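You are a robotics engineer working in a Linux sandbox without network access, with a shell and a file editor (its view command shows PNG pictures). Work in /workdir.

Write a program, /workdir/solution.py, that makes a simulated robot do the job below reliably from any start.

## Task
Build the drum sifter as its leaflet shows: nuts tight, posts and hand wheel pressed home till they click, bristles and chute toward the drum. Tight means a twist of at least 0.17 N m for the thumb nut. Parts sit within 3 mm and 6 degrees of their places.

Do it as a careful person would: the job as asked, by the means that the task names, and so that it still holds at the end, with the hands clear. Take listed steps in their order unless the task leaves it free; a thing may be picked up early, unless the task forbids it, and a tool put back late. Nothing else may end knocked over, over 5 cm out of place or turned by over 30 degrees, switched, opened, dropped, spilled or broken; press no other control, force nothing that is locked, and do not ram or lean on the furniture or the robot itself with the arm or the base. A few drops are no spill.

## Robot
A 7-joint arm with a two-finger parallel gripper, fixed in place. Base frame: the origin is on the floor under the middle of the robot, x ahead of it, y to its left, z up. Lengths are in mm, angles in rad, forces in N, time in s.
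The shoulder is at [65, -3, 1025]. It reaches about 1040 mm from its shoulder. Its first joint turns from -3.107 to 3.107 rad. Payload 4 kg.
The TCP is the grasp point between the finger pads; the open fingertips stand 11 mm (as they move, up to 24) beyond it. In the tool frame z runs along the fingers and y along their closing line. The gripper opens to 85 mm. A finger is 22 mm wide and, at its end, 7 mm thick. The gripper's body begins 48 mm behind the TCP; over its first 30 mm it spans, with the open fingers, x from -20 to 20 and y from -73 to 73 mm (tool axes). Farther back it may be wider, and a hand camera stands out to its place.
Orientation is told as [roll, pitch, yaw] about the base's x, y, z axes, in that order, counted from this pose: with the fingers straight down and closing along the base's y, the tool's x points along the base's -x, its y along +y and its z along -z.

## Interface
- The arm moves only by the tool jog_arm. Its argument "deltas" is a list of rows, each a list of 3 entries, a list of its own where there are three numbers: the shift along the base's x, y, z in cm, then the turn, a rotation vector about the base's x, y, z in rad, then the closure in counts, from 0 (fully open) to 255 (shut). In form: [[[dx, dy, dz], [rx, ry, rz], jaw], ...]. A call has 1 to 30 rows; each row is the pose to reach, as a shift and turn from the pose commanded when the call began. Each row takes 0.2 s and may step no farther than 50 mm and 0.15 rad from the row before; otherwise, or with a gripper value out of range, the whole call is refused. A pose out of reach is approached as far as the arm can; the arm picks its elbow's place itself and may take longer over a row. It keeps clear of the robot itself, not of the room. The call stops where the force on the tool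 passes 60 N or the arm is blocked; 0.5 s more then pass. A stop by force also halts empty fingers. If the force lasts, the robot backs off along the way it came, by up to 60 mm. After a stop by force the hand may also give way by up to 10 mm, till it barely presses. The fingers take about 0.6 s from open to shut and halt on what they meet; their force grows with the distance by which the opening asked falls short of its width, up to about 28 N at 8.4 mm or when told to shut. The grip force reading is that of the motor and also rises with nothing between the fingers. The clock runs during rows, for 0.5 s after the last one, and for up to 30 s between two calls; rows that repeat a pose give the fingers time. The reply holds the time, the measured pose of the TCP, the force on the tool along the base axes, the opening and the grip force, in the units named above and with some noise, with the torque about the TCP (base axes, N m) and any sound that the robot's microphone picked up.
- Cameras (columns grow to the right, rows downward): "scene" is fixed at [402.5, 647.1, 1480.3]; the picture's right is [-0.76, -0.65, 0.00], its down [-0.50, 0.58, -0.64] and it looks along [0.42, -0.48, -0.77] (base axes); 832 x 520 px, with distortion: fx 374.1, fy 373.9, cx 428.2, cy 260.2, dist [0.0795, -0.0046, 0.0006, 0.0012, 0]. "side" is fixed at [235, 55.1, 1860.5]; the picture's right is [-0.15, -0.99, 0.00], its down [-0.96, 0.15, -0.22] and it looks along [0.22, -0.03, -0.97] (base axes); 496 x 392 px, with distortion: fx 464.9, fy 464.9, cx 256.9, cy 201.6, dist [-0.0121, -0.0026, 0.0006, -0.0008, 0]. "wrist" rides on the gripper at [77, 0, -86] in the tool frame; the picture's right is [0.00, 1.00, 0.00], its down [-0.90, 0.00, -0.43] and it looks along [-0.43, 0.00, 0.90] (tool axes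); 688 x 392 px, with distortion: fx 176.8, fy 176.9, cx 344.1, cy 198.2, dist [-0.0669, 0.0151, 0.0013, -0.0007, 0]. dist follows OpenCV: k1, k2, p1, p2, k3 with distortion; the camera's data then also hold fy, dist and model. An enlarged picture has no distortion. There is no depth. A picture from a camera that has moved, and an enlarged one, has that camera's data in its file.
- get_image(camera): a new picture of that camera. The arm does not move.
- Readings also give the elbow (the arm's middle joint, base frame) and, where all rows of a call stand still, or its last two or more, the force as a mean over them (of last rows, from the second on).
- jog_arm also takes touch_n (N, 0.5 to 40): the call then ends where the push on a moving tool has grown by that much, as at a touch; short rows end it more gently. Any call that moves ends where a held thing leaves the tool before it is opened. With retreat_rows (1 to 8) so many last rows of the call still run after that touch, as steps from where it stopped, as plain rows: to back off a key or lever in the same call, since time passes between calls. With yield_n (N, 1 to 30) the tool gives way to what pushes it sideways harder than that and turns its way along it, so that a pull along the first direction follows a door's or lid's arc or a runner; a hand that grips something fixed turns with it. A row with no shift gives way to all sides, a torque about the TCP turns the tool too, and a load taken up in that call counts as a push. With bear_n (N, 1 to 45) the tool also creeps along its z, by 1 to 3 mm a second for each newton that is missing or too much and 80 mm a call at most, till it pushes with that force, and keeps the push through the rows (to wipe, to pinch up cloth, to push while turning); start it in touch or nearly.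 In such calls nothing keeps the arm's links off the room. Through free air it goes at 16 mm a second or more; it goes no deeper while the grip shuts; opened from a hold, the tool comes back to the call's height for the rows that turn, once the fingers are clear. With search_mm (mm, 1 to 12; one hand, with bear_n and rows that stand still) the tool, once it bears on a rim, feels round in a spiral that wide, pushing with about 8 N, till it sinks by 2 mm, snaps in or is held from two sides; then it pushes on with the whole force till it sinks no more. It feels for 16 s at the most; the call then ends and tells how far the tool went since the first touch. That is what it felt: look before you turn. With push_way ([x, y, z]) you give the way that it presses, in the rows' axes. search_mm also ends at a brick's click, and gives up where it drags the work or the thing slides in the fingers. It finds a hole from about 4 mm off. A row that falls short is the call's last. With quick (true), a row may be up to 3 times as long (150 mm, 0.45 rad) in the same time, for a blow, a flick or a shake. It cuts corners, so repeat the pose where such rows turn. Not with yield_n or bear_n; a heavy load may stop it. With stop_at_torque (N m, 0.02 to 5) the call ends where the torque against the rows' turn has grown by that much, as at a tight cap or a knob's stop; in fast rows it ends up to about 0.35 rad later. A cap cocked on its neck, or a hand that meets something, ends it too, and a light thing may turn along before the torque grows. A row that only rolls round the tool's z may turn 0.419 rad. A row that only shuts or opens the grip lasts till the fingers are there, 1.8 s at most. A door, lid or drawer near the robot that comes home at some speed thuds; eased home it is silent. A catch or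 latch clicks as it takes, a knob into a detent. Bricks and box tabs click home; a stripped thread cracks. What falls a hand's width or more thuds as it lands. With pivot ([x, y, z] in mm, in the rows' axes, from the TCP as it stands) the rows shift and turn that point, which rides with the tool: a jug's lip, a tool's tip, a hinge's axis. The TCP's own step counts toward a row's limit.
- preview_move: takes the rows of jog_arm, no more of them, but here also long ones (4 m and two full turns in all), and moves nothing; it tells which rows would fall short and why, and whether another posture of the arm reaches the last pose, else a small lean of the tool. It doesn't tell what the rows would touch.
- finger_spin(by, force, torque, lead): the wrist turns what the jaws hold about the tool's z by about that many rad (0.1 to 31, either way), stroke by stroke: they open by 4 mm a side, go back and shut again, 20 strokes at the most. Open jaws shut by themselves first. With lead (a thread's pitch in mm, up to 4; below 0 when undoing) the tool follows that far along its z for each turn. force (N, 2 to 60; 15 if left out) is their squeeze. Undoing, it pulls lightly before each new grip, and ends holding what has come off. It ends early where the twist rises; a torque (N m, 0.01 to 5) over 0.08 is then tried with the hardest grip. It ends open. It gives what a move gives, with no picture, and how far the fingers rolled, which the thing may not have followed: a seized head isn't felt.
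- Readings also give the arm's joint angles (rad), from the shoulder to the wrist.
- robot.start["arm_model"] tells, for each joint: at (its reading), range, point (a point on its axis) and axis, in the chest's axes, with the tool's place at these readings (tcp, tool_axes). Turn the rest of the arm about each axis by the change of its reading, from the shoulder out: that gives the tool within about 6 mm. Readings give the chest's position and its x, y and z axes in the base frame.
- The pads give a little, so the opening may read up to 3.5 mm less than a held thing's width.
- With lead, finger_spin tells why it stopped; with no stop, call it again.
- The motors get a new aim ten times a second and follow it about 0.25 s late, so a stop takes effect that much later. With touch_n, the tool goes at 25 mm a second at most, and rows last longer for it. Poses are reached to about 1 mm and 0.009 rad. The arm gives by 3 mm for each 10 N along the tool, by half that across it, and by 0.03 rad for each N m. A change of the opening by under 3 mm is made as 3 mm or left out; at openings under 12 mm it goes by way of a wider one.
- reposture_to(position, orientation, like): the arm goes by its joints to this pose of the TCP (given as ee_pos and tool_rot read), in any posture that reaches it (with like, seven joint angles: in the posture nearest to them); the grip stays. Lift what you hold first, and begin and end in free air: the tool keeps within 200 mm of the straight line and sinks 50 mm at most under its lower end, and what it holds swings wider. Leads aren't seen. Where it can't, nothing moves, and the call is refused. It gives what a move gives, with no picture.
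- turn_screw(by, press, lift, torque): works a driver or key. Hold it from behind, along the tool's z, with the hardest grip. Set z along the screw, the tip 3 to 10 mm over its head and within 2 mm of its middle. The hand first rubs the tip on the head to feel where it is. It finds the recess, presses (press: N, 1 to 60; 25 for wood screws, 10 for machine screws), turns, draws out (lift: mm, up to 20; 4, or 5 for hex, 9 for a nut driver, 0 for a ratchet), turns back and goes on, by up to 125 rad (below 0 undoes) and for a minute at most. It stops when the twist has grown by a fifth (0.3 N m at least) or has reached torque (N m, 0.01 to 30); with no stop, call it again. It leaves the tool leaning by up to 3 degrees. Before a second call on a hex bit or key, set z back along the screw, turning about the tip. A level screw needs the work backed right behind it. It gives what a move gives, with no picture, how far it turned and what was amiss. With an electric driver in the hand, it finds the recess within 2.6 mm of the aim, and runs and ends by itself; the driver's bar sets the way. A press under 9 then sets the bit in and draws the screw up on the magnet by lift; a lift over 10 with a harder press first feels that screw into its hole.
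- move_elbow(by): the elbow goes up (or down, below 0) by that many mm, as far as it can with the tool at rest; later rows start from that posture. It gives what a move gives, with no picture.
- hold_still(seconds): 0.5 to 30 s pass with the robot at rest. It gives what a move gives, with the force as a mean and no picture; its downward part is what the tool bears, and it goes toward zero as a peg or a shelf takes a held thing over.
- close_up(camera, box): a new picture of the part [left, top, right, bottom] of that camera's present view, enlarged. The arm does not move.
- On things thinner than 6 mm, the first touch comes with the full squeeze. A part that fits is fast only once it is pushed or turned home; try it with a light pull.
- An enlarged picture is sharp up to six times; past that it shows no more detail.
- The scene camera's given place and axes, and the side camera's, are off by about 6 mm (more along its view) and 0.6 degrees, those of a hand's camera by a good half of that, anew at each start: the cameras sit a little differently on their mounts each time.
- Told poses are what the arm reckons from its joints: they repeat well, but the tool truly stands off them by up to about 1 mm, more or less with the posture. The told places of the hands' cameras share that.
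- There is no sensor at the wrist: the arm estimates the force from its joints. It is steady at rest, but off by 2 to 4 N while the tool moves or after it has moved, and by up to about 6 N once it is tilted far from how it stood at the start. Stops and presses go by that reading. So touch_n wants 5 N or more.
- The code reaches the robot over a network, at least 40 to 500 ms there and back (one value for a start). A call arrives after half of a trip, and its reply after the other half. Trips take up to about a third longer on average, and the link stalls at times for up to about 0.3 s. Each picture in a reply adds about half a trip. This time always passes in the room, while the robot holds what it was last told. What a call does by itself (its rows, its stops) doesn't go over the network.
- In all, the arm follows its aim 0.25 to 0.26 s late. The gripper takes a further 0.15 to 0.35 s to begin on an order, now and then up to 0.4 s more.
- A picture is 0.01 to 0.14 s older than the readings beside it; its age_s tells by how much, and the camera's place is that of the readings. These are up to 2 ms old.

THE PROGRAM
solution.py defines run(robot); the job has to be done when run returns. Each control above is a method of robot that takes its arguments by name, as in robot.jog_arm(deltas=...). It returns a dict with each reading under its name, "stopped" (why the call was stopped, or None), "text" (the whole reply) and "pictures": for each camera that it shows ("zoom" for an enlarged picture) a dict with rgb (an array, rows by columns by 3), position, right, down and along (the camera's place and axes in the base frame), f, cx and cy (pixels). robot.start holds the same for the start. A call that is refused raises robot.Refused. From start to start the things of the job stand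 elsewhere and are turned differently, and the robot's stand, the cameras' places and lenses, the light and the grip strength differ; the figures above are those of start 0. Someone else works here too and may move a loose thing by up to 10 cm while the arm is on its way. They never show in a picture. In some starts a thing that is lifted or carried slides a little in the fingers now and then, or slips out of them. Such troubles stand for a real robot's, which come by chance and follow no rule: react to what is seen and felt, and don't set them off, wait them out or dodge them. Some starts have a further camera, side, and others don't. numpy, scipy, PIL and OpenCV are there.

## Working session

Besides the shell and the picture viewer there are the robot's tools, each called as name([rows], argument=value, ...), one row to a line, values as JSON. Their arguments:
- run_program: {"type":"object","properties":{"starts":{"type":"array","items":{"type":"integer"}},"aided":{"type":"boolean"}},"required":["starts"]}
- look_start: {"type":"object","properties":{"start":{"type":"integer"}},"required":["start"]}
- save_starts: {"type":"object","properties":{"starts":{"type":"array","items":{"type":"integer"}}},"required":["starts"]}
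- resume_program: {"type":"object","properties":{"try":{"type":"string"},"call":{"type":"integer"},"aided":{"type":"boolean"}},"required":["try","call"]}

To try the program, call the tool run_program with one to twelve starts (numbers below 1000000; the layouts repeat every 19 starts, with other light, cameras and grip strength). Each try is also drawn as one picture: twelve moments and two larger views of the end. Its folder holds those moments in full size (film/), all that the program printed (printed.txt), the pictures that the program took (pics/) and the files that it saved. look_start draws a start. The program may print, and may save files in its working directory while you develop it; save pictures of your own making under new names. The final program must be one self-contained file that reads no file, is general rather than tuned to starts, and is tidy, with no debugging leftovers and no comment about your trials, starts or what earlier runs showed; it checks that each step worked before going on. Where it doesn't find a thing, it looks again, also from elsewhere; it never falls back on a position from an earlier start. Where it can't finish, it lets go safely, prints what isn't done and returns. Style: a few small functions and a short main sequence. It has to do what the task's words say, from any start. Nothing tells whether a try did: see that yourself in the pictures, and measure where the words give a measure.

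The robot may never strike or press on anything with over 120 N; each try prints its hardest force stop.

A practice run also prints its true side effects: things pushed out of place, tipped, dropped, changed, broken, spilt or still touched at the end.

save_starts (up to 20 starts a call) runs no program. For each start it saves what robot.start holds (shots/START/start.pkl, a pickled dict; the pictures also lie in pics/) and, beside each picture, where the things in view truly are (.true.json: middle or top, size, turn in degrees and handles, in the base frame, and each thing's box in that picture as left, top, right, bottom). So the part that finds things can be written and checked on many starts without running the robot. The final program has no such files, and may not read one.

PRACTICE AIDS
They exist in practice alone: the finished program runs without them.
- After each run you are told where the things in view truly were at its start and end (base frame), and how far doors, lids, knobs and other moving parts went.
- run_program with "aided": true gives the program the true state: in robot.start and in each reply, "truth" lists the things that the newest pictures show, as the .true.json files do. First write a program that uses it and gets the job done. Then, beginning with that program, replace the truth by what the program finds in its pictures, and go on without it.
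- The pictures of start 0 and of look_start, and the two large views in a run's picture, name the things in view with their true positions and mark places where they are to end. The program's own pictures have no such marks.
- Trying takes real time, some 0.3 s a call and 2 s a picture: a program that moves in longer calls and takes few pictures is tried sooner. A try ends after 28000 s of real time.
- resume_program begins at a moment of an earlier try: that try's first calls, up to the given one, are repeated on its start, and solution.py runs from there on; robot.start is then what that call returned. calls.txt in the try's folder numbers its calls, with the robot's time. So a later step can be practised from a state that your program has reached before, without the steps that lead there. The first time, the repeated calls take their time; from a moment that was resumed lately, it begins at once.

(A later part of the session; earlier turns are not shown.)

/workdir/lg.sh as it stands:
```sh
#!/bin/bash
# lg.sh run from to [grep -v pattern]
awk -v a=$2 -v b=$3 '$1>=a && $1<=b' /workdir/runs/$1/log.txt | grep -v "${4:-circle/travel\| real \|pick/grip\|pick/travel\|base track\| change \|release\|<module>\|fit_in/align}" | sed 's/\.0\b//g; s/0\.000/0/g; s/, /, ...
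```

```bash
cd /workdir; cat src/80_job.py
```

```text
# ---------------------------------------------------------------- handling a part

def holding(bench):
    return abs(bench.arm.width - bench.span + 1) < 4 and bench.arm.width > 1.5 and 'left' not in bench.arm.stopped


def pick(bench, part, move):
    """Checks from right above that the part is still there, and grips it."""
    arm, shape, bench.move = bench.arm, part.shape, move
    arm.grip(bench.span + 12)
    if not bench.travel(shift(z=60) @ move.pose @ move.grip.tool @ move.skew @ shift(z=-25)):
        return False
    view = bench.glance(part, part.middle, shape.radius + 35)
    pose = refine(shape, move.pose, [view], [1.5, 1.5, 1, 0, 0, 1 / shape.radius], reaches=(10, 6, 3, 2))
    log_found(part, [(pose, support(shape, pose, [view], 0.6))], [view], 'hover')  # dev
    if support(shape, pose, [view], 0.6) < 0.28:
        return False
    part.pose, tool = pose, pose @ move.grip.tool @ move.skew
    arrived = arm.slide(tool @ shift(z=-25), 15, touch_n=10) and arm.slide(tool, 5, touch_n=8)
    if arrived or norm(place_of(arm.pose) - place_of(tool)) < 3:
        arm.grip(0)
        if holding(bench):
            bench.held, bench.hold = part, move.skew @ shift(y=-place_of(inv(arm.pose) @ tool)[1]) @ inv(arm.pose) @ pose
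            return True
    for side in (-1, 1):  # something may be in a finger's way there
        x, y = (place_of(arm.pose, (0, side * (bench.span / 2 + 9), 20))[:2] - Relief.CORNER).astype(int)
        bench.clutter[y - 4:y + 5, x - 4:x + 5] += 40
    release(bench, 12)
    return False


def release(bench, gap=7):
    """Opens a little and backs off. A part that has slipped out is reckoned to lie below."""
    arm, part = bench.arm, bench.held
    if part:
        part.pose, bench.held = arm.pose @ bench.hold, None
        if not holding(bench):
            part.pose = shift(z=bench.table - lowest(part.shape, part.pose)) @ part.pose
            log('LOST', part.kind.name, part.pose)  # dev
    arm.grip(bench.span + gap)
    arm.follow([*line(arm.pose, arm.pose @ shift(z=-30), 10), shift(z=20) @ arm.pose @ shift(z=-30)])


def measure_hold(bench):
    """Measures how the part sits in the fingers; true where the picture leaves no doubt."""
    part, tool = bench.held, bench.arm.pose
    view = bench.glance(part, middles(part.shape, tool @ bench.hold), part.shape.radius + 25)
    pose, score = find_held(part.shape, part.pose, view, tool @ shift(z=fingertip(bench.span) - 8), rotvec(bench.move.skew))
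    if score > 0.12:
        bench.hold = inv(tool) @ pose
    return score > 0.42


def present(bench):
    """Holds the part low over the clear spot, ready to be set down, and measures it against the bare table."""
    arm, shape = bench.arm, bench.held.shape
    for _ in range(3):
        goal = best_goal(bench, parking)
        if goal is None:
            goal = shift(*bench.spot) @ DOWN @ bench.hold
            goal = shift(z=bench.table - lowest(shape, goal)) @ goal
        target = goal @ inv(bench.hold)
        arrived = bench.travel(shift(z=35) @ target)
        if not holding(bench):
            return
        measure_hold(bench)
        if arrived and norm(rotvec(target @ bench.hold @ inv(goal))) < 0.15:
            arm.slide(shift(z=20) @ goal @ inv(bench.hold), 8)
            return


def align(bench):
    """Brings the held part before its place, by pictures of both. Returns the tool's target, if it gets there."""
    arm, part, off = bench.arm, bench.held, np.inf
    back = shift(*-bench.base.pose[:3, :3] @ part.kind.way * part.kind.entry)
    for attempt in range(5):
        if off > 2:
            goal = best_goal(bench, places) if holding(bench) else None
            if goal is None or not bench.travel(shift(z=15) @ back @ goal @ inv(bench.hold)):
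                return None
            place, target = inv(bench.base.pose) @ goal, goal @ inv(bench.hold)
        if not holding(bench):
            return None
        base = bench.track_base((place_of(arm.pose) + middles(part.shape, target @ bench.hold)) / 2)
        if base is None and not attempt:
            bench.locate_base()
            continue
        sure = measure_hold(bench)
        change = inv(target) @ (bench.base.pose if base is None else base) @ place @ inv(bench.hold)
        target, off = target @ change, max(norm(place_of(change)) / 2.5, norm(rotvec(change)) / 0.04)
        log('change', change)  # dev
        if off > 2 and not sure:
            present(bench)
        elif off <= 2 and arm.slide(back @ target, 8) and attempt and off < 1:
            return target
    return target if off <= 2 else None


def advance(arm, target, way, force, step=2.5):
    """Goes on along the way till it touches; tells how far short of the target it is."""
    arm.slide(shift(*way * 4) @ target, step, touch_n=force)
    log('short', (place_of(target) - place_of(arm.pose)) @ way)  # dev
    return (place_of(target) - place_of(arm.pose)) @ way


def lay(bench, target, way, slack=2.5):
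    """Brings the part to within a slack of the target; where it catches, feels for the way on."""
    arm = bench.arm
    for spiral in (2.5, 4, 0):
        if advance(arm, target, way, 6, 2) < (slack if spiral else max(slack, 6.5)):
            return True
        if spiral and holding(bench):
            arm.feel(way, 8, spiral)
            target = shift(*way * ((place_of(target) - place_of(arm.pose)) @ way)) @ arm.pose
    return False


def click(bench, target, way):
    """Presses the part home, ever harder, till it clicks."""
    arm, clicks = bench.arm, bench.arm.clicks
    if not lay(bench, target, way, 7):
        return False
    for _ in range(10):
        if arm.clicks == clicks and (place_of(arm.pose) - place_of(target)) @ way < 7:
            arm.slide(shift(*way * 2.5) @ arm.pose, 1)
    bench.held.mounted = arm.clicks > clicks
    return True


def screw(bench, target, way):
    """Sets the nut on its thread and spins it tight."""
    arm, nut = bench.arm, bench.held
    if not lay(bench, target, way, 9):
        return False
    station = [*place_of(arm.pose)[:2], (bench.base.pose @ nut.place)[2, 3] + 6 + fingertip(bench.span)]
    bench.held, nut.pose = None, bench.base.pose @ nut.place
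    for _ in range(7):
        arm.note(arm.robot.finger_spin(by=21, force=20, torque=0.25, lead=1))
        nut.mounted = 'twist' in arm.stopped
        if nut.mounted or arm.width < bench.span:
            break
        arm.grip(bench.span + 10)
        arm.raise_elbow()
        arm.slide(shift(*station - place_of(arm.pose)) @ arm.pose, 3, touch_n=6)
    return True


FASTENED = {NUT: screw, WHEEL: click, POST: click}


def fit_in(bench, short):
    """Puts the held part in its place; short is how far it has to go if it is part of the way in already."""
    arm, part = bench.arm, bench.held
    way = bench.base.pose[:3, :3] @ part.kind.way
    for attempt in range(3):
        target = align(bench) if attempt or short is None else shift(*way * short) @ arm.pose
        if target is None or part.shape is NUT and bench.hold[2, 2] > -0.99:
            return False
        if FASTENED.get(part.shape, lay)(bench, target, way):
            if part.kind.last_nudge:
                arm.slide(shift(*bench.base.pose[:3, :3] @ part.kind.last_nudge) @ arm.pose, 0.6)
            return True
        arm.slide(shift(*-way * part.kind.entry) @ target, 5, touch_n=8)
        if holding(bench):
            present(bench)
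    return False


def park(bench):
    """Sets the held part down on the clear spot, or failing that right below."""
    present(bench)
    if holding(bench):
        drop = lowest(bench.held.shape, bench.arm.pose @ bench.hold) - bench.table
        advance(bench.arm, shift(z=-3 - drop) @ bench.arm.pose, -UP, 5, 1.5)


def drags(bench, part):
    """Ways to slide the part, the easiest first: the shift, and the pose in which the shut fingers press on its top."""
    relief, cloud, options = bench.relief(part), apply(part.pose, part.shape.cloud), []
    top = shift(*cloud[norm(cloud - part.middle - 200 * UP, axis=1).argmin()]) @ turn(*rotvec(bench.base.pose))
    leans = [shift(y=y) @ turn(a, b) for y in (-4, 4) for a in np.arange(-2, 3) / 10 for b in (-0.3, 0, 0.3)]
    tools = top @ product(leans, ROUND @ DOWN @ shift(z=-fingertip(0)))
    for way in (top @ ROUND[::2])[:, :3, 0]:
        costs = 30 * (1 + tools[:, 2, 2])
        for length in (0, 14, 28, 50, 75, 100, 130, 160, 200):
            step = shift(*way * length)
            costs += (relief.crowding(step @ tools, hand(0).cloud) + bench.awkward(step @ tools)) / 4
            if costs.min() > BAN / 4 or length and relief.crowding(shift(z=4) @ step[None], cloud)[0] > BAN:
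                break
            options += [(costs.min() + length / 3, step, tools[costs.argmin()])] * (length > 0)
    return [option[1:] for option in sorted(options, key=lambda option: option[0])]


def drag(bench, part):
    """Slides a part that the fingers can't get round to where they can."""
    arm, pose = bench.arm, part.pose
    for step, tool in drags(bench, part):
        part.pose = step @ pose
        freed, part.pose = plan(bench, part, parking, part.kind.grips, 0).cost < 500, pose
        if freed:
            log('DRAG', step, tool)  # dev
            arm.grip(0)
            if bench.travel(shift(z=30) @ tool) and advance(arm, shift(z=-3) @ tool, -UP, 6, 2) < 10:
                arm.follow(line(arm.pose, step @ arm.pose, 4), bear_n=6, push_way=[0, 0, -1])
                part.pose = step @ pose
            arm.slide(shift(z=40) @ arm.pose, 5)
            return


# ---------------------------------------------------------------- the job

def offset(bench, part):
    """How far the part is from its place: across its way in, short along it, and by angle."""
    poses = inv(bench.base.pose) @ part.pose @ part.kind.twins
    axis = {NUT: 2, POST: 2, WHEEL: 2, DRUM: 0}.get(part.shape)
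    angles = norm(rotvec(inv(part.place) @ poses), axis=1) if axis is None else np.arccos(
        (poses[:, :3, axis] @ part.place[:3, axis]).clip(-1, 1))
    error = middles(part.shape, part.place) - middles(part.shape, poses[angles.argmin()])
    short = error @ part.kind.way
    return norm(error - short * part.kind.way), short, angles.min()


def choose_move(bench, part, attempt, started):
    """Straight to the part's place, or first to the clear spot where that is much easier."""
    direct = plan(bench, part, places, fitting_grips(part), attempt)
    parked = attempt and norm(part.middle[:2] - bench.spot[:2]) < 50
    if direct.cost < (BAN if started or parked else 45):
        return direct
    detour = plan(bench, part, parking, part.kind.grips, attempt)
    return detour if detour.cost + 30 < direct.cost else direct


def handle(bench, part, attempt):
    """Checks whether the part is in its place; if not, takes it there or a step on the way."""
    across, short, angle = offset(bench, part)
    bench.spot = part.middle if bench.spot is None else bench.spot
    log('offset', part.kind.name, across, short, angle)  # dev
    if TRUTH and across < 9: log_truth(bench.arm.robot)  # dev
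    slack = 2.7 if part.shape in (LONG_PAN, SHORT_PAN) else 4.5  # the others are centred by pins or slots
    part.mounted = part.shape not in FASTENED and across < slack and -6 < short < 3 and angle < 0.07 + attempt / 400
    if part.mounted:
        return
    started = part.shape in FASTENED and across < 4 and short < part.kind.entry and angle < 0.2
    move = choose_move(bench, part, attempt, started)
    if move.cost > BAN and not started:
        drag(bench, part)
        part.stuck = getattr(part, 'stuck', 0) + 1  # dev
    if move.cost > BAN or started and move.aim is parking or not pick(bench, part, move):
        return
    if not started:
        bench.arm.slide(shift(z=35) @ bench.arm.pose, 8)
    placed = holding(bench) and move.aim is places and fit_in(bench, short if started else None)
    if holding(bench) and not placed:
        park(bench)
    release(bench)


def install(bench, part):
    """Keeps at one part till it is seen, heard or felt to be in its place."""
    for attempt in range(14):
        try:
            if DROP and getattr(part, 'stuck', 0) > 3 or DROP and attempt > 8: return False  # dev
            if not bench.locate(part):
                return False
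            if not attempt:
                bench.note_cradle(part)
            handle(bench, part, attempt)
        except bench.arm.robot.Refused as refusal:
            print('Refused:', refusal)
            if bench.held:
                park(bench)
            release(bench)
        if part.mounted:
            part.pose = bench.base.pose @ part.place
            return True
    return False


def survey(bench):
    """Finds the base and the parts, the largest first."""
    for _ in range(3):
        pictures = bench.sweep()
        if bench.find_base(pictures):
            bench.parts = [Part(kind, place) for kind in KIT for place in kind.places]
            bench.find_parts(pictures, sorted(bench.parts, key=lambda part: -part.shape.radius * (part.shape is not POST)))
            for part in bench.parts:
                bench.note_cradle(part)
            keep_survey(bench, pictures)  # dev
            return True
    return False


def run(robot):
    bench = Bench(Arm(robot))
    if not survey(bench):
        print('Not done: the base was not found.')
        return
    if LIMIT == 0: return finish_log(bench)  # dev
    for part in bench.parts:
        if skipped(bench, part): continue  # dev
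        log('==== PART', part.kind.name, part.place); note_time()  # dev
        if not install(bench, part):
            print(f'Not done: the {part.kind.name} and all after it.')
            if DROP: FAILED.add(part.kind.name); log('GAVE UP'); continue  # dev
            break
    bench.arm.slide(shift(z=1050 - bench.arm.pose[2, 3]) @ bench.arm.pose, 40)
    finish_log(bench)  # dev
```

```bash
cd /workdir; grep -n "PART\|GAVE" runs/030_start68/printed.txt; ./lg.sh 030_start68 1 2000 | awk '/PART keeper/{c++} c==1' | head -70 | cut -c1-220
```

```text
  454 ==== PART keeper <120 0 118 | 0 0 0>
  461   . _dropping/travel [522.5,530.2,835.7] F [0.1,-0.8,1.1] w 15.2 q [0,0.2,1.3,-1.4] 
  466   . _dropping/travel [515.9,518.8,834.1] F [1.3,-0.8,0.2] w 15.2 q [-0.1,0.7,1.3,0.2] 
  466 found keeper 81.4 [0.71,0.76] <560.9 512.5 740.8 | 0 -0 -1.215> moved [-1.8,-1,-0.8] pics [47,48]
  466 offset keeper 587 -117 0.343
  466 plan 21 skew 0 w 18 gc 4 lean [0,0] q [[-0,1.4,0.4,0.4],[-0,1,-0.2,1.5]]
  473   . _dropping/travel [559.6,510.4,857.7] F [-0.2,-0.3,-0.8] w 30.4 q [-0.2,0.2,1.6,-0.5] 
  473 found keeper hover [0.78] <561 512.2 740.3 | -0 -0 1.932> moved [0.1,-0.3,-0.5] pics [49]
  476   . handle/pick [561,512.6,797.4] F [0.5,0,-0.1] w 30.4 q [-0.2,0.2,1.4,-0.5] 
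  478   . handle/pick [560.9,511.8,772.9] F [-1,-0.6,0.2] w 30.4 q [-0.2,0.2,1.4,-0.5] 
  485   . _dropping/travel [543.4,505.9,843] F [1.7,-0.5,0.1] w 30 q [-0.2,0.2,1.5,-0.5] 
  489   . _dropping/travel [513.8,516.5,831.7] F [1.3,-0.5,-0.2] w 30 q [-0.1,0.7,1.3,0.2] 
  489 found keeper 81.4 [0.71,0.15] <563.1 507.5 740.8 | -0 -0 1.934> moved [2.1,-4.7,0.5] pics [50,51]
  489 offset keeper 582 -117 0.35
  489 plan 28.7 skew 0 w 18 gc 4 lean [0,0] q [[-0,1.4,0.4,0.5],[0,1,-0.2,1.5]]
  495   . _dropping/travel [563.1,507.5,857.9] F [-0.3,-0.6,-0.4] w 30 q [-0.3,0.3,1.6,-0.5] 
  495 found keeper hover [0.77] <563.1 507.3 752.3 | -2.588 1.781 -0> moved [-0,-0.2,-0.5] pics [52]
  499   . handle/pick [563.4,506.3,797.5] F [0.5,-1.2,-1] w 30 q [-0.3,0.3,1.5,-0.5] 
  500   . handle/pick [562.7,508.6,773] F [-0.2,0.1,0.4] w 30 q [-0.3,0.3,1.4,-0.5] 
  507   . _dropping/travel [544.4,500.1,842.6] F [2,0.5,-0.6] w 30 q [-0.3,0.2,1.4,-0.5] 
  511   . _dropping/travel [516.4,512.1,832.1] F [0,-0.5,-0.9] w 30 q [-0.2,0.7,1.3,0.2] 
  511 found keeper 81.4 [0.74,0.72] <562.5 508.7 740.7 | -0 -0 1.947> moved [-0.6,1.4,0.3] pics [53,54]
  511 offset keeper 583 -118 0.363
  511 plan 36.7 skew 0 w 18 gc 4 lean [0,0] q [[-0,1.4,0.4,0.4],[0,1,-0.2,1.5]]
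  517   . _dropping/travel [562.3,508.5,858.1] F [0.8,-0.4,-0.9] w 30 q [-0.3,0.3,1.6,-0.5] 
  517 found keeper hover [0.77] <562.4 508.5 752.2 | -2.600 1.764 -0> moved [-0.1,-0.2,-0.5] pics [55]
  521   . handle/pick [562.6,508,796.9] F [0.7,-0.7,0.7] w 30 q [-0.3,0.3,1.4,-0.5] 
  522   . handle/pick [562.5,508.5,772.8] F [-0.1,-0.3,-0.3] w 30 q [-0.3,0.3,1.4,-0.5] 
  529   . _dropping/travel [544.1,501.3,843] F [-0.2,0,-0.6] w 30 q [-0.3,0.3,1.4,-0.5] 
  534   . _dropping/travel [515.2,513.5,831.5] F [0.8,0,-0.1] w 30 q [-0.2,0.7,1.3,0.2] 
  534 found keeper 81.4 [0.73,0.72] <562.6 507.8 740.4 | 0 -0 -1.189> moved [0.2,-0.7,0.2] pics [56,57]
  534 offset keeper 582 -118 0.368
  534 plan 36.3 skew 0 w 18 gc 4 lean [0,0] q [[-0,1.4,0.4,0.5],[0,1,-0.2,1.5]]
  540   . _dropping/travel [562.8,507.1,857.8] F [0.8,-0.7,-0.6] w 30 q [-0.3,0.3,1.6,-0.4] 
  540 found keeper hover [0.77] <562.3 507.9 740.1 | 0 -0 -1.187> moved [-0.3,0.1,-0.2] pics [58]
  543   . handle/pick [562.1,508.1,797] F [-0.8,0.2,-0.2] w 30 q [-0.3,0.3,1.5,-0.5] 
  545   . handle/pick [562.2,508.1,772.7] F [1.3,-0.8,1.3] w 30 q [-0.3,0.3,1.4,-0.5] 
  551   . _dropping/travel [543.9,500.7,842.7] F [0.6,0.7,0.1] w 30 q [-0.4,0.3,1.4,-0.5] 
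  555   . _dropping/travel [515.4,512.1,831.9] F [0.9,-0.4,-1.2] w 30 q [-0.2,0.8,1.3,0.1] 
  555 found keeper 81.4 [0.76,0.77] <561.9 509.7 740.5 | 0 -0 -1.189> moved [-0.4,1.8,0.3] pics [59,60]
  555 offset keeper 584 -118 0.369
  555 plan 37.1 skew 0 w 18 gc 4 lean [0,0] q [[-0,1.4,0.4,0.4],[0,1,-0.2,1.5]]
  562   . _dropping/travel [561.7,510.1,857.3] F [0.6,-1,-0.3] w 30 q [-0.3,0.3,1.7,-0.4] 
  562 found keeper hover [0.77] <561.5 509.8 740.1 | 0 -0 -1.186> moved [-0.3,0.1,-0.4] pics [61]
  565   . handle/pick [561.3,509.6,797.7] F [0.1,-1.3,0] w 30 q [-0.3,0.3,1.5,-0.5] 
  567   . handle/pick [561.7,509.5,772.1] F [-0.1,-1.3,-1.4] w 30 q [-0.3,0.3,1.4,-0.5] 
  573   . _dropping/travel [543.8,502.1,843] F [0,0.6,0.3] w 30 q [-0.3,0.3,1.4,-0.5] 
  578   . _dropping/travel [514.9,514.8,831.2] F [-0.9,-0.8,-1.3] w 30 q [-0.2,0.8,1.3,0.1] 
  578 found keeper 81.4 [0.69,0.15] <564.8 503.2 740.6 | 0 -0 -1.194> moved [3.3,-6.5,0.4] pics [62,63]
  578 offset keeper 578 -118 0.363
  578 plan 36 skew 0 w 18 gc 4 lean [0,0] q [[-0,1.4,0.4,0.5],[0,1,-0.2,1.5]]
  584   . _dropping/travel [564,502.7,858.1] F [0,0.1,1] w 30 q [-0.3,0.3,1.6,-0.5] 
  584 found keeper hover [0.77] <564.7 503 740.2 | 0 -0 -1.192> moved [-0.2,-0.2,-0.4] pics [64]
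  587   . handle/pick [564.8,503,797.3] F [0.2,0.4,-0.5] w 30 q [-0.3,0.3,1.4,-0.5] 
  589   . handle/pick [565,503.5,772.9] F [0.1,-0.4,0.2] w 30 q [-0.3,0.3,1.4,-0.5] 
  595   . _dropping/travel [547.3,495.6,841.8] F [1.3,-0.3,-0.1] w 30 q [-0.4,0.3,1.4,-0.5] 
  599   . _dropping/travel [517.3,508.1,832.4] F [0.2,-1.6,-1] w 30 q [-0.2,0.8,1.3,0.1] 
  599 found keeper 81.4 [0.74,0.78] <564.7 503 740.3 | 0 -0 -1.194> moved [0.1,0,0.1] pics [65,66]
  599 offset keeper 578 -118 0.363
  599 plan 36.3 skew 0 w 18 gc 4 lean [0,0] q [[-0,1.4,0.4,0.5],[-0,1,-0.2,1.5]]
  606   . _dropping/travel [564.5,502.5,857.8] F [0.5,0.5,-1.3] w 30 q [-0.3,0.3,1.6,-0.5] 
  606 found keeper hover [0.78] <564.5 503.2 752.1 | 1.763 2.600 0> moved [-0.2,0.2,-0.2] pics [67]
  609   . handle/pick [564.4,503.3,796.7] F [0.2,-0.1,-0.9] w 30 q [-0.3,0.3,1.4,-0.5] 
  611   . handle/pick [564.9,503.4,772.6] F [1.7,0.3,0.6] w 30 q [-0.3,0.3,1.4,-0.5] 
  618   . _dropping/travel [546.9,496.5,843] F [-0.5,-0.8,0.7] w 30 q [-0.4,0.4,1.5,-0.5] 
  622   . _dropping/travel [517.2,508,831.5] F [0,0,0] w 30 q [-0.2,0.8,1.3,0.1] 
  622 found keeper 81.4 [0.74,0.17] <566.3 497.6 740.7 | 0 -0 -1.193> moved [1.8,-5.7,0.6] pics [68,69]
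  622 offset keeper 572 -117 0.365
  622 plan 37.5 skew 0 w 18 gc 4 lean [0,0] q [[-0,1.4,0.4,0.5],[0,1,-0.2,1.5]]
  628   . _dropping/travel [566.7,497.1,857.8] F [0.6,-1.4,0.1] w 30 q [-0.3,0.3,1.6,-0.5] 
```

```bash
cd /workdir; cat src/10_head.py src/50_arm.py src/60_bench.py
```

```text
"""Builds the drum sifter. Lengths are in mm, angles in rad, poses are 4 x 4 matrices."""
import re
from collections import namedtuple
from contextlib import suppress
from functools import cached_property, lru_cache

import cv2
import numpy as np
from numpy import pi
from numpy.linalg import inv, norm
from scipy.spatial import KDTree
from scipy.spatial.transform import Rotation

RANDOM = np.random.default_rng(0)
UP = np.array([0, 0, 1.0])


# ---------------------------------------------------------------- poses

def nudge(step):
    """The pose, or stack of poses, made of a shift and a rotation vector."""
    step = np.asarray(step, float)
    T = np.zeros(step.shape[:-1] + (4, 4))
    T.reshape(-1, 4, 4)[:, :3, :3] = Rotation.from_rotvec(step[..., 3:].reshape(-1, 3)).as_matrix()
    T[..., :3, 3], T[..., 3, 3] = step[..., :3], 1
    return T


def shift(x=0, y=0, z=0):
    return nudge([x, y, z, 0, 0, 0])


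def turn(x=0, y=0, z=0):
    return nudge([0, 0, 0, x, y, z])


def steps_about(axis, count):
    """A full circle of turns about x, y or z."""
    return nudge(np.outer(np.arange(count) * 2 * pi / count, np.eye(6)[3 + 'xyz'.index(axis)]))


def product(first, second):
    """Each pose of one stack followed by each of another."""
    return (np.reshape(first, (-1, 1, 4, 4)) @ np.reshape(second, (-1, 4, 4))).reshape(-1, 4, 4)


def rotvec(T):
    return Rotation.from_matrix(T[..., :3, :3]).as_rotvec()


def apply(T, points):
    return np.asarray(points) @ T[:3, :3].T + T[:3, 3]


def place_of(poses, point=(0, 0, 0)):
    """Where a point of a frame, or of each in a stack, lies."""
    return poses[..., :3, :3] @ np.asarray(point, float) + poses[..., :3, 3]


def unit(v):
    return v / (norm(v, axis=-1, keepdims=True) + 1e-12)


def swing(a, b):
    """The shortest turn that takes direction a to direction b."""
    axis = np.cross(a, b)
    return turn(*unit(axis + [1e-9, 0, 0]) * np.arctan2(norm(axis), np.dot(a, b)))


def about(frame, motion):
    """A motion given in the axes of a frame, as seen from outside."""
    return frame @ motion @ inv(frame)


# ---------------------------------------------------------------- the arm and its hand

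DOWN = turn(y=pi)
SHOULDER, UPPER_ARM, FOREARM, WRIST, REACH = np.array([60, 0, 1025]), 420.8, 314.4, 309.5, 729
OPEN = 85.3
BAN = 1000  # the cost of what can't be done


def fingertip(width):
    """How far the fingertips stand beyond the TCP."""
    return np.sqrt(57.15 ** 2 - (width / 2 - 4.9) ** 2) - 32.6


def hand_boxes(width):
    """Fingers, links, body and camera in the tool's axes, each by its lower and upper bounds in x, y and z."""
    h, t = width / 2, fingertip(width)
    finger = [(-11, 11, h, h + 7.5, t - 38, t), (-8, 8, h + 7.5, h + 13, t - 38, t - 6),
              (-14, 14, h + 2, h + 32, t - 58, t - 41), (-17.5, 17.5, 12, max(63 + h / 5, h + 32), -92, t - 55)]
    return np.array(finger + [(x0, x1, -y1, -y0, z0, z1) for x0, x1, y0, y1, z0, z1 in finger] + [
        (-20, 20, -42, 42, -103, -49), (-40, 40, -40, 40, -220, -103), (-56, -36, -12, 12, -122, -84),
        (63, 100, -13, 13, -116, -84), (36, 70, -13, 13, -128, -103), (33, 78, -46, 46, -166, -146)])


@lru_cache(None)
def hand(width):
    """The hand's walls, and points all over them."""
    lofts = [block(*box) for box in hand_boxes(width)]
    walls = np.concatenate([quads_of(loft).reshape(-1, 4, 3) for loft in lofts])
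    tips = scatter(lofts[:2] + lofts[4:6], 300)[0]
    cloud = np.concatenate([np.unique(walls.reshape(-1, 3), axis=0), tips, scatter(lofts, 900)[0]])
    taper = width / 2 + 34 + 0.8 * (fingertip(width) - 50 - cloud[:, 2]).clip(0)  # the links slope toward the fingers
    cloud[:, 1] = cloud[:, 1].clip(-taper, taper)
    return Hand(walls, cloud)


Hand = namedtuple('Hand', 'walls cloud')
PADS = Shape('black', [apply(side @ shift(0, OPEN / 2, fingertip(OPEN)), block(-11, 11, 0, 7, -37.5, 0))
                       for side in steps_about('z', 2)])


def posture(poses):
    """For tool poses: the arm's heading, the forearm's pitch, the three wrist joints and the elbow's bend."""
    x, y, z = (place_of(poses, (0, 0, -WRIST)) - SHOULDER).T
    bend = np.arccos(np.clip((x * x + y * y + z * z - UPPER_ARM ** 2 - FOREARM ** 2) / (2 * UPPER_ARM * FOREARM), -1, 1))
    pitch = np.arctan2(np.hypot(x, y), z) + np.arctan2(UPPER_ARM * np.sin(bend), FOREARM + UPPER_ARM * np.cos(bend))
    forearm = np.c_[np.arctan2(y, x), pitch]
    M = Rotation.from_euler('ZY', forearm).inv().as_matrix() @ poses[:, :3, :3]
    return np.c_[forearm, np.arctan2(M[:, 1, 2], M[:, 0, 2]), np.arccos(M[:, 2, 2].clip(-1, 1)),
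                 np.arctan2(-M[:, 2, 1], M[:, 2, 0]), bend]


def strain(poses):
    """A cost that rises toward the joints' limits and the robot's mast, and is prohibitive beyond them."""
    joints = np.delete(posture(poses), 1, 1)
    excess = np.maximum([-1.5, -1.2, 0.55, -1.7, 0.55] - joints, joints - [1.5, 1.2, 1.75, 1.7, 2.25]) / [0.2, 0.7, 0.25, 0.9, 0.3]
    beyond = (joints < [-2.2, -2.6, 0.15, -2.95, 0.26]) | (joints > [2.2, 2.6, 2, 2.95, 2.52])
    return (2 * excess.clip(0) ** 2 + BAN * beyond).sum(1) + 200 * (abs(joints[:, 3]) - 2.6).clip(0)


def within_reach(poses):
    """The same poses, drawn in toward the shoulder where the arm is too short for them."""
    poses = np.array(poses)
    arm = place_of(poses, (0, 0, -WRIST)) - SHOULDER
    excess = norm(arm[:, :2], axis=1) - np.sqrt((REACH ** 2 - arm[:, 2] ** 2).clip(0))
    poses[:, :2, 3] -= unit(arm[:, :2]) * excess.clip(0)[:, None]
    return poses


def line(start, end, step):
    """Poses straight from start to end, so many mm apart at most."""
    way = np.r_[place_of(end) - place_of(start), rotvec(end @ inv(start))]
    count = int(max(norm(way[:3]) / step, norm(way[3:]) / 0.135)) + 1
    return about(shift(*place_of(start)), nudge(np.outer(np.arange(1, count + 1) / count, way))) @ start


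def route(start, end, spin, bows=np.zeros((3, 2))):
    """Poses on an arc about the shoulder, the tool turning as by its joints, of which the last is at spin.

    The bows bend the start, middle and end of the arc, outward and sideways.
    """
    poses = np.array([start, end])
    x, y, z = (place_of(poses) - SHOULDER).T
    joints = posture(poses)[:, :5]
    joints[0, 4] = np.unwrap([-spin, joints[0, 4]])[1]
    joints, bearing, radius, z = (np.linspace(*ends, 400) for ends in (joints, np.arctan2(y, x), np.hypot(x, y), z))
    share = np.linspace(0, 1, 400)[:, None]
    outward, sideways = (share ** [1, 3, 5] * (1 - share) ** [5, 3, 1] * [15, 64, 15] @ bows).T
    radius, bearing = radius + outward, bearing + sideways / radius
    turns = Rotation.from_euler('ZY', joints[:, :2]) * Rotation.from_euler('ZYZ', joints[:, 2:] + [0, 0, pi])
    points = SHOULDER + np.c_[radius * np.cos(bearing), radius * np.sin(bearing), z]
    rows = np.maximum(norm(np.diff(points, axis=0), axis=1) / 26, (turns[1:] * turns[:-1].inv()).magnitude() / 0.12).cumsum()
    return nudge(np.c_[points, turns.as_rotvec()])[[*rows.searchsorted(np.linspace(0, rows[-1], int(rows[-1]) + 2))[:-1], -1]]


class Arm:
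    def __init__(self, robot):
        self.robot, self.closure, self.clicks = robot, 0, 0
        self.note(robot.start)
        self.lens = robot.start['pictures']['wrist']
        self.camera = inv(self.pose) @ camera_pose(self.lens)

    def note(self, reply):
        self.pose = nudge([*reply['ee_pos'], *Rotation.from_euler('xyz', reply['tool_rot']).as_rotvec()]) @ DOWN
        self.width, self.joints, self.stopped = reply['gripper_width'], reply['joint angles'], reply['stopped'] or ''
        self.clicks += bool(re.search('heard.*(snap|click)', reply['text']))
        log_reply(reply)  # dev

    def follow(self, poses, **options):
        """Goes through the poses; false where the arm was stopped or fell short."""
        self.note(self.robot.jog_arm(deltas=[[*self.way_to(T), self.closure] for T in poses[:30]], **options))
        cm, rad = norm(self.way_to(poses[:30][-1]), axis=1)
        return not self.stopped and cm < 1 and rad < 0.06 and (len(poses) <= 30 or self.follow(poses[29:], **options))

    def way_to(self, T):
        return ((place_of(T) - place_of(self.pose)) / 10).tolist(), rotvec(T @ inv(self.pose)).tolist()

    def raise_elbow(self):
        if abs(self.joints[2]) > 0.4:
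            self.note(self.robot.move_elbow(by=200))

    def straighten(self):
        """Brings the elbow back on top; where the arm is twisted too far for that, by way of a pose high up."""
        self.raise_elbow()
        if max(abs(self.joints[2]), abs(self.joints[4]) / 2) > 1.3:
            self.slide(shift(z=1120 - self.pose[2, 3]) @ self.pose, 45)
            rest = shift(*SHOULDER) @ turn(z=posture(self.pose[None])[0, 0].clip(-0.8, 0.8)) @ shift(420, 0, 95) @ turn(z=pi)
            heading, pitch, _, tilt, _, bend = posture(rest[None] @ DOWN)[0]
            with suppress(self.robot.Refused):
                self.note(self.robot.reposture_to(position=place_of(rest).tolist(), orientation=rotvec(rest).tolist(),
                                                  like=[heading, pitch - bend, 0, bend, 0, tilt, 0]))

    def slide(self, target, step=20, **options):
        return self.follow(line(self.pose, within_reach([target])[0], step), **options)

    def grip(self, width):
        self.closure = int(np.clip(255 * (1 - width / OPEN), 0, 255))
        self.follow([self.pose])

    def feel(self, way, force, spiral):
        """Presses on and feels round for the hole."""
        self.follow([self.pose] * 3, bear_n=force, search_mm=spiral, push_way=list(map(float, way)))

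    def picture(self, point, radius):
        """An enlarged picture of what lies within a radius of a point."""
        x, y, z = apply(inv(self.pose @ self.camera), point)
        lens, size = self.lens, np.array(self.lens['rgb'].shape[1::-1])
        half = size / 2 * np.clip(radius / max(z, 1) * lens['f'] / (size[1] / 2), 0.2, 0.6)
        middle = np.clip(np.array([x, y]) / max(z, 1) * lens['f'] + [lens['cx'], lens['cy']], half, size - half)
        box = np.r_[middle - half, middle + half].astype(int).tolist()
        return self.robot.close_up(camera='wrist', box=box)['pictures']['zoom']


# ---------------------------------------------------------------- what is on the table

class Relief:
    """The heights of things as seen from above, in cells of 1 mm, and the same with ever wider margins."""
    CORNER, SIZE = np.array([-300, -800]), (1800, 1500)

    def __init__(self, things, table, clutter):
        quads = np.concatenate([apply(T, shape.quads) for shape, T in things])
        quads = quads[np.argsort(quads[..., 2].max(1))]
        self.heights, self.clutter = np.full(self.SIZE, table, 'f4'), clutter + np.float32(table)
        for quad in quads:
            cv2.fillConvexPoly(self.heights, (quad[:, :2] - self.CORNER + 0.5).astype('i4'), max(quad[:, 2].max(), table))

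    @cached_property
    def wide(self):
        """Thin clutter is only shadows, but low wooden holders may stand anywhere unseen."""
        solid = cv2.morphologyEx(self.clutter, cv2.MORPH_OPEN, np.ones((25, 25)))
        return cv2.dilate(np.maximum(self.heights, solid.clip(solid.min() + 22)), np.ones((31, 31)))

    @cached_property
    def margins(self):
        return [cv2.dilate(self.heights, cv2.getStructuringElement(cv2.MORPH_ELLIPSE, (n, n))) for n in (1, 3, 7, 13)]

    def depths(self, poses, points, maps):
        """For each map and pose: how far the deepest of the points lies under the heights."""
        if len(poses) > 500:
            return np.hstack([self.depths(half, points, maps) for half in np.array_split(poses, 2)])
        points = (poses[:, :3].astype('f4') @ np.c_[points, np.ones(len(points))].T.astype('f4')).transpose(0, 2, 1)
        cells = np.clip(points[..., :2] - self.CORNER + 0.5, 0, np.array(self.SIZE[::-1]) - 1).astype('i4')
        index = cells[..., 1] * self.SIZE[1] + cells[..., 0]
        return np.array([(heights.take(index) - points[..., 2]).max(1) for heights in maps])

    def crowding(self, poses, points):
        """A cost for coming near things, and a ban on running into them."""
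        *depths, clutter = self.depths(poses, points, self.margins + [self.clutter])
        nearness = np.clip((np.array(depths) + [[0.5], [1.5], [2.5], [4]]) / 1.5, 0, 1)
        return BAN * (depths[0] > 2) + [40, 15, 6, 2] @ nearness + clutter.clip(0, 120) / 4


def carve(views, table):
    """Heights of unknown things: of places where no view looks through to plain wood."""
    rows, columns = np.mgrid[2:Relief.SIZE[0]:4, 2:Relief.SIZE[1]:4]
    ground = np.dstack([columns + Relief.CORNER[0], rows + Relief.CORNER[1], np.full(rows.shape, table)])
    levels = np.arange(6, 70, 4)
    votes = np.zeros((len(levels), *rows.shape), 'f4')
    for view in views:
        busy = cv2.dilate((~view.mask('wood') | (norm(view.ridges, axis=2) > 0.3)).astype('f4'), np.ones((5, 5)))
        ballot = np.where(view.hue.any(2), 4 * busy - 3, 0).astype('f4')
        points, up = apply(inv(view.camera), ground).astype('f4'), view.camera[2, :3].astype('f4')
        for vote, level in zip(votes, levels):
            vote += sample(ballot, view.pixels(points + float(level) * up))
    heights = ((votes > 1.5) * levels[:, None, None]).max(0).astype('f4')
    return cv2.resize(heights, Relief.SIZE[::-1], interpolation=cv2.INTER_NEAREST)


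class Thing:
    def __init__(self, shape):
        self.shape, self.pose, self.doubts, self.mounted = shape, None, [], False

    @property
    def middle(self):
        return middles(self.shape, self.pose)


WALL = Shape('white', [block(-900, 900, 350, 400, 0, 700)])
GAZES = product(steps_about('z', 16), [turn(x=a) @ turn(y=b) @ DOWN for a in (-0.5, 0, 0.5) for b in np.arange(-2, 3) / 4])


class Bench:
    """Knows where things are, looks for them, and takes the arm between them."""

    def __init__(self, arm):
        self.arm, self.mount, self.table, self.wood = arm, np.eye(4), None, None
        self.base, self.leaflet, self.cradle, self.parts = Thing(BASE), Thing(LEAFLET), Thing(CRADLE), []
        self.clutter = np.full(Relief.SIZE, 170, 'f4')
        self.spot = None  # a clear place on the table: where the first part lay
        self.held, self.hold, self.move = None, None, None  # the part in the hand, its pose there and how it was taken

    @property
    def span(self):
        return self.move.grip.width if self.move else OPEN

    def things(self, *but):
        things = [self.base, self.leaflet, self.cradle, *self.parts]
        return [thing for thing in things if thing.pose is not None and thing not in but]

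    def on_table(self, pose):
        return shift(*place_of(pose)[:2], self.table) @ turn(z=np.arctan2(pose[1, 0], pose[0, 0]))

    def note_cradle(self, part):
        """The drum's wooden cradle is hard to see, so it is taken to stand under the drum."""
        if part.shape is DRUM and part.pose is not None:
            self.cradle.pose = self.on_table(part.pose)

    def relief(self, *but):
        things = [(thing.shape, thing.pose) for thing in self.things(*but, self.held)]
        return Relief(things + [(WALL, self.base.pose)], self.table, self.clutter)

    def awkward(self, poses):
        """Strain, and a ban on taking the wrist near the wall and its rail."""
        return strain(poses) + BAN * (place_of(inv(self.base.pose) @ poses, (0, 0, -WRIST))[:, 1] > 175)

    def bulk(self):
        """Points on the hand and on what it holds, in the tool's axes."""
        load = [apply(self.hold, self.held.shape.cloud[::4])] if self.held else []
        return np.concatenate([hand(round(self.arm.width)).cloud, *load])

    def lift(self, path, relief):
        """The path raised clear of all things; with a load, no higher than that takes."""
        heights, rows, ends = path[:, 2, 3], np.arange(len(path)), [0, -1]
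        wide, narrow = relief.depths(path, self.bulk(), [relief.wide, relief.margins[-1]]) + (28 if self.held else 18)
        needed = heights + wide
        needed[ends] = (heights + narrow.clip(0))[ends]
        ramps = needed - 28 * (abs(rows[:, None] - rows) - 1).clip(0)
        path[:, 2, 3] = np.maximum(heights.min() if self.held else heights, ramps.max(1))
        return within_reach(path)

    def risk(self, path):
        """Grows with length and strain, and where a load is high, near the table's edge, or over or behind the base."""
        costs = 40 + 10 * self.awkward(path)
        if self.held:
            shape, poses = self.held.shape, inv(self.base.pose) @ path @ self.hold
            x, y, _ = middles(shape, poses).T
            costs += lowest(shape, poses) ** 2 / 100 + 3 * (2 * shape.radius - 240 - y).clip(0) + 5 * (y - 120).clip(0)
            costs += 10 * np.minimum(210 - abs(x), 120 + y).clip(0, 50)
        return costs.sum()

    def best_path(self, target):
        """The path of the least risk among ever closer tries."""
        relief, bows = self.relief(), np.zeros((3, 2))

        def bowed(bows):
            return self.lift(route(self.arm.pose, target, self.arm.joints[6], bows), relief)
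        for size in np.geomspace(150, 25, 12) if self.held or self.risk(bowed(bows)) > 10 * BAN else []:
            bows = min([bows, *RANDOM.normal(bows, size, (24, 3, 2))], key=lambda bows: self.risk(bowed(bows)))
        return bowed(bows)

    def travel(self, target):
        """Goes over or round everything to the target, coming down on it from above; false where the arm was held up."""
        arm = self.arm
        arm.straighten()
        path = self.best_path(target)
        log_path(self, path)  # dev
        stops = [arm.pose, path[0], *path, path[-1], *within_reach([target, target])]
        return arm.follow(np.concatenate([line(a, b, 48) for a, b in zip(stops, stops[1:])]))

    def view(self, picture, subject, *fingers):
        """A view in which all known things but the subject hide what is behind them."""
        view = View(picture, self.mount, self.wood, *fingers)
        for thing in self.things(subject):
            if not (thing.mounted and subject.doubts and subject is self.base):
                view.screen(thing.shape, thing.pose)
            if thing is self.leaflet or thing.shape.colour == subject.shape.colour:
                view.erase(thing.shape, thing.pose)
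        return view

    def glance(self, subject, point, radius):
        if self.held:
            self.held.pose = self.arm.pose @ self.hold
        return self.view(self.arm.picture(point, radius), subject, apply(self.arm.pose, hand(round(self.arm.width)).walls))

    def circle(self, subject, count, distance, radius):
        """Views of a thing from several sides."""
        point, eye, relief = subject.middle, place_of(self.arm.camera), self.relief()
        rays = np.array([[-np.sin(a), 0, np.cos(a)] for a in (-0.1, 0.3)])
        poses = shift(*point) @ product(GAZES, [shift(*-eye - distance * k * ray) for ray in rays for k in (1, 1.3, 1.7)])
        poses = poses[self.awkward(poses) < BAN]
        sights = place_of(poses, eye) - point
        hiders = np.concatenate([apply(thing.pose, thing.shape.walls) for thing in self.things(subject, self.held)])
        blocked = [hidden(point - spot[None], hiders - spot)[0] for spot in point + sights]
        costs = (strain(poses) + 5 * norm(sights, axis=1) / distance + 12 * np.array(blocked) + 2 * poses[:, 2, 2]
                 + 30 * (0.75 - unit(sights)[:, 2]).clip(0) + 100 * (relief.depths(poses, self.bulk(), [relief.wide])[0] > -20))
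        views = []
        for _ in range(count):
            best = np.argmin(costs + 0.5 * abs(posture(poses) - posture(self.arm.pose[None])).sum(1))
            self.travel(poses[best])
            views.append(self.glance(subject, point, radius))
            costs += 10 * np.exp((unit(sights) @ unit(sights[best]) - 1) / 0.12)
        return views

    def sweep(self):
        """Pictures from two arcs high over the table."""
        arcs = [(a, 340, -0.3, pi / 2) for a in range(99, -56, -22)] + [(a, 560, 0, -pi / 2) for a in range(-55, 111, 11)]
        self.arm.slide(shift(z=1065 - self.arm.pose[2, 3]) @ self.arm.pose, 45)
        pictures = []
        for heading, reach, lean, side in arcs:
            pose = shift(*SHOULDER) @ turn(z=np.radians(heading)) @ shift(reach, 0, 40) @ turn(y=lean) @ turn(z=side) @ DOWN
            self.arm.straighten()
            self.arm.follow(route(self.arm.pose, pose, self.arm.joints[6])[1:])
            pictures.append(self.arm.robot.close_up(camera='wrist', box=[172, 14, 516, 210])['pictures']['zoom'])
        return pictures

    def find_base(self, pictures):
        """Finds the base and the leaflet behind it, and learns from the base how the camera sits."""
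        self.wood = wood_of(pictures)
        views = [View(picture, np.eye(4), self.wood) for picture in pictures]
        base, score = find(BASE, views, np.arange(690, 800, 10), lambda poses: poses[:, 2, 2] > 0)
        if score < 0.2:
            return False
        views = [view for view in views if view.bares(BASE, base[None])[0]]
        self.mount, self.base.pose = calibrate(base, views, [])
        self.table = self.base.pose[2, 3]
        self.leaflet.pose = find(LEAFLET, [self.view(picture, self.leaflet) for picture in pictures], [self.table + 3],
                                 lambda poses: (norm(place_of(poses) - place_of(base), axis=1) < 400)
                                 & (poses[:, :3, 1] @ base[:3, 1] > 0.95))[0]
        log('coarse', self.mount, self.base.pose)  # dev
        close = self.circle(self.base, 6, 230, 150)
        pads = View(self.arm.picture(place_of(self.arm.pose), 60), self.mount, self.wood)
        self.mount, self.base.pose = calibrate(self.base.pose, close + views[::3], [(PADS, pads, self.arm.pose)] * 3)
        self.table = self.base.pose[2, 3]
        log('fine', self.mount, self.base.pose); keep('calib', close + views + [pads])  # dev
        for view in close:
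            view.camera = view.told @ self.mount
        log('support', support(BASE, self.base.pose, close)); pads.camera = pads.told @ self.mount; log_found(Thing(PADS), [(self.arm.pose, support(PADS, self.arm.pose, [pads]))], [pads], 'pads')  # dev
        return support(BASE, self.base.pose, close) > 0.3

    def odds(self, thing, reach):
        """A function that tells for poses how likely the thing lies so: resting, not within others, and not taken for one."""
        shape, rests = thing.shape, self.table + np.array([0, TRAY, PLATE])
        others = [other.middle for other in self.things(thing) if other.shape is shape] + thing.doubts
        alike = KDTree(np.concatenate([[-UP]] + [apply(other.pose, other.shape.cloud) for other in self.things(thing)
                                                 if other.shape.colour == shape.colour]))
        built = self.relief(thing, *[part for part in self.parts if thing is self.base or not part.mounted])

        def odds(poses):
            points, low = middles(shape, poses), lowest(shape, poses)
            near = norm(points - thing.middle, axis=1) < reach if reach else (
                abs(apply(inv(self.base.pose), points)[:, :2]) < [620, 340]).all(1)
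            free = (alike.query(points)[0] > 7) & (built.depths(poses, shape.centre[None], [built.heights])[0] < 12)
            hover = abs(low[:, None] - rests).min(1).clip(0, 6) * (low < rests[-1] + 6)
            apart = np.all([near, free] + [norm(points - other, axis=1) > 16 for other in others], 0)
            return apart / (1 + hover ** 2 / shape.radius / 3)
        return odds

    def seek(self, thing, views, reach=None):
        """Looks for a thing within reach of where it was, or all over the table."""
        shape, odds = thing.shape, self.odds(thing, reach)
        levels = self.table + np.array([0, TRAY] if shape.tips else [0])
        if reach and shape.tips:
            levels = [*levels, self.table + PLATE, *lowest(shape, np.array([thing.pose, self.base.pose @ thing.place]))]
        found = [find(shape, views, levels, odds)]
        if reach:
            pose, score = settle(shape, thing.pose, views)
            found.append((pose, 1.07 * score * odds(pose[None])[0]))
        log_found(thing, found, views, reach)  # dev
        pose, score = max(found, key=lambda f: f[1])
        if reach and score and lowest(shape, pose) < self.table - 1:
            pose = refine(shape, shift(z=self.table - lowest(shape, pose)) @ pose, views, [2, 2, 0, 0, 0, 1 / shape.radius])
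        return pose, score

    def find_parts(self, pictures, parts):
        """Finds the parts one after the other; what is left in the pictures is clutter."""
        views = [View(picture, self.mount, self.wood) for picture in pictures]
        views = [view for view in views if view.mask('wood').mean() > 0.15]
        for thing in self.things(*parts) + parts:
            if thing in parts:
                thing.pose = self.seek(thing, views)[0]
            for view in views if thing.pose is not None else []:
                view.screen(thing.shape, thing.pose)
                view.erase(thing.shape, thing.pose)
        self.clutter = carve(views, self.table)

    def confirm(self, thing):
        """Measures a thing from close by; true once it is seen where it was expected."""
        radius = thing.shape.radius
        for _ in range(3):
            pose, score = self.seek(thing, self.circle(thing, 2, max(190, 1.6 * radius), radius + 35), radius + 40)
            if score < 0.33:
                break
            moved, thing.pose = norm(middles(thing.shape, pose) - thing.middle), pose
            if moved < 25:
                thing.doubts = []
                return True
        return False

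    def locate(self, thing):
        """Measures a thing; where it isn't there, looks round from higher up, then everywhere."""
        for scope in ('close', 'wide') + ('all', 'all') * (thing is not self.base):
            if scope == 'all':
                thing.doubts += [thing.middle] * (thing.pose is not None)
                self.find_parts(self.sweep(), [thing])
            elif scope == 'wide' and thing.pose is not None:
                pose, score = self.seek(thing, self.circle(thing, 3, 330, 220), 260)
                thing.pose = pose if score > 0.25 else thing.pose
            if thing.pose is not None and self.confirm(thing):
                return True
        return False

    def track_base(self, point):
        """Follows the base, and all that is on it; returns its pose as it looks from here, or None if it has left."""
        base, view = self.base, self.glance(self.base, point, 200)
        seen = refine(BASE, base.pose, [view], [2, 2, 0.8, 0.002, 0.002, 0.008], base.pose, (10, 6, 3, 2))
        log_found(base, [(seen, support(BASE, seen, [view], 1))], [view], 'track')  # dev
        if support(BASE, seen, [view], 1) > 0.3:
            self.move_base(seen)
            return seen
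        mostly_hidden = len(outline(BASE, view, inv(view.camera) @ seen)[0]) < 180
        return base.pose if mostly_hidden else None

    def move_base(self, pose):
        self.base.pose = self.on_table(pose)
        for part in self.parts:
            part.pose = self.base.pose @ part.place if part.mounted else part.pose

    def locate_base(self):
        self.base.doubts = [-UP]
        self.locate(self.base)
        self.base.doubts = []
        self.move_base(self.base.pose)
```

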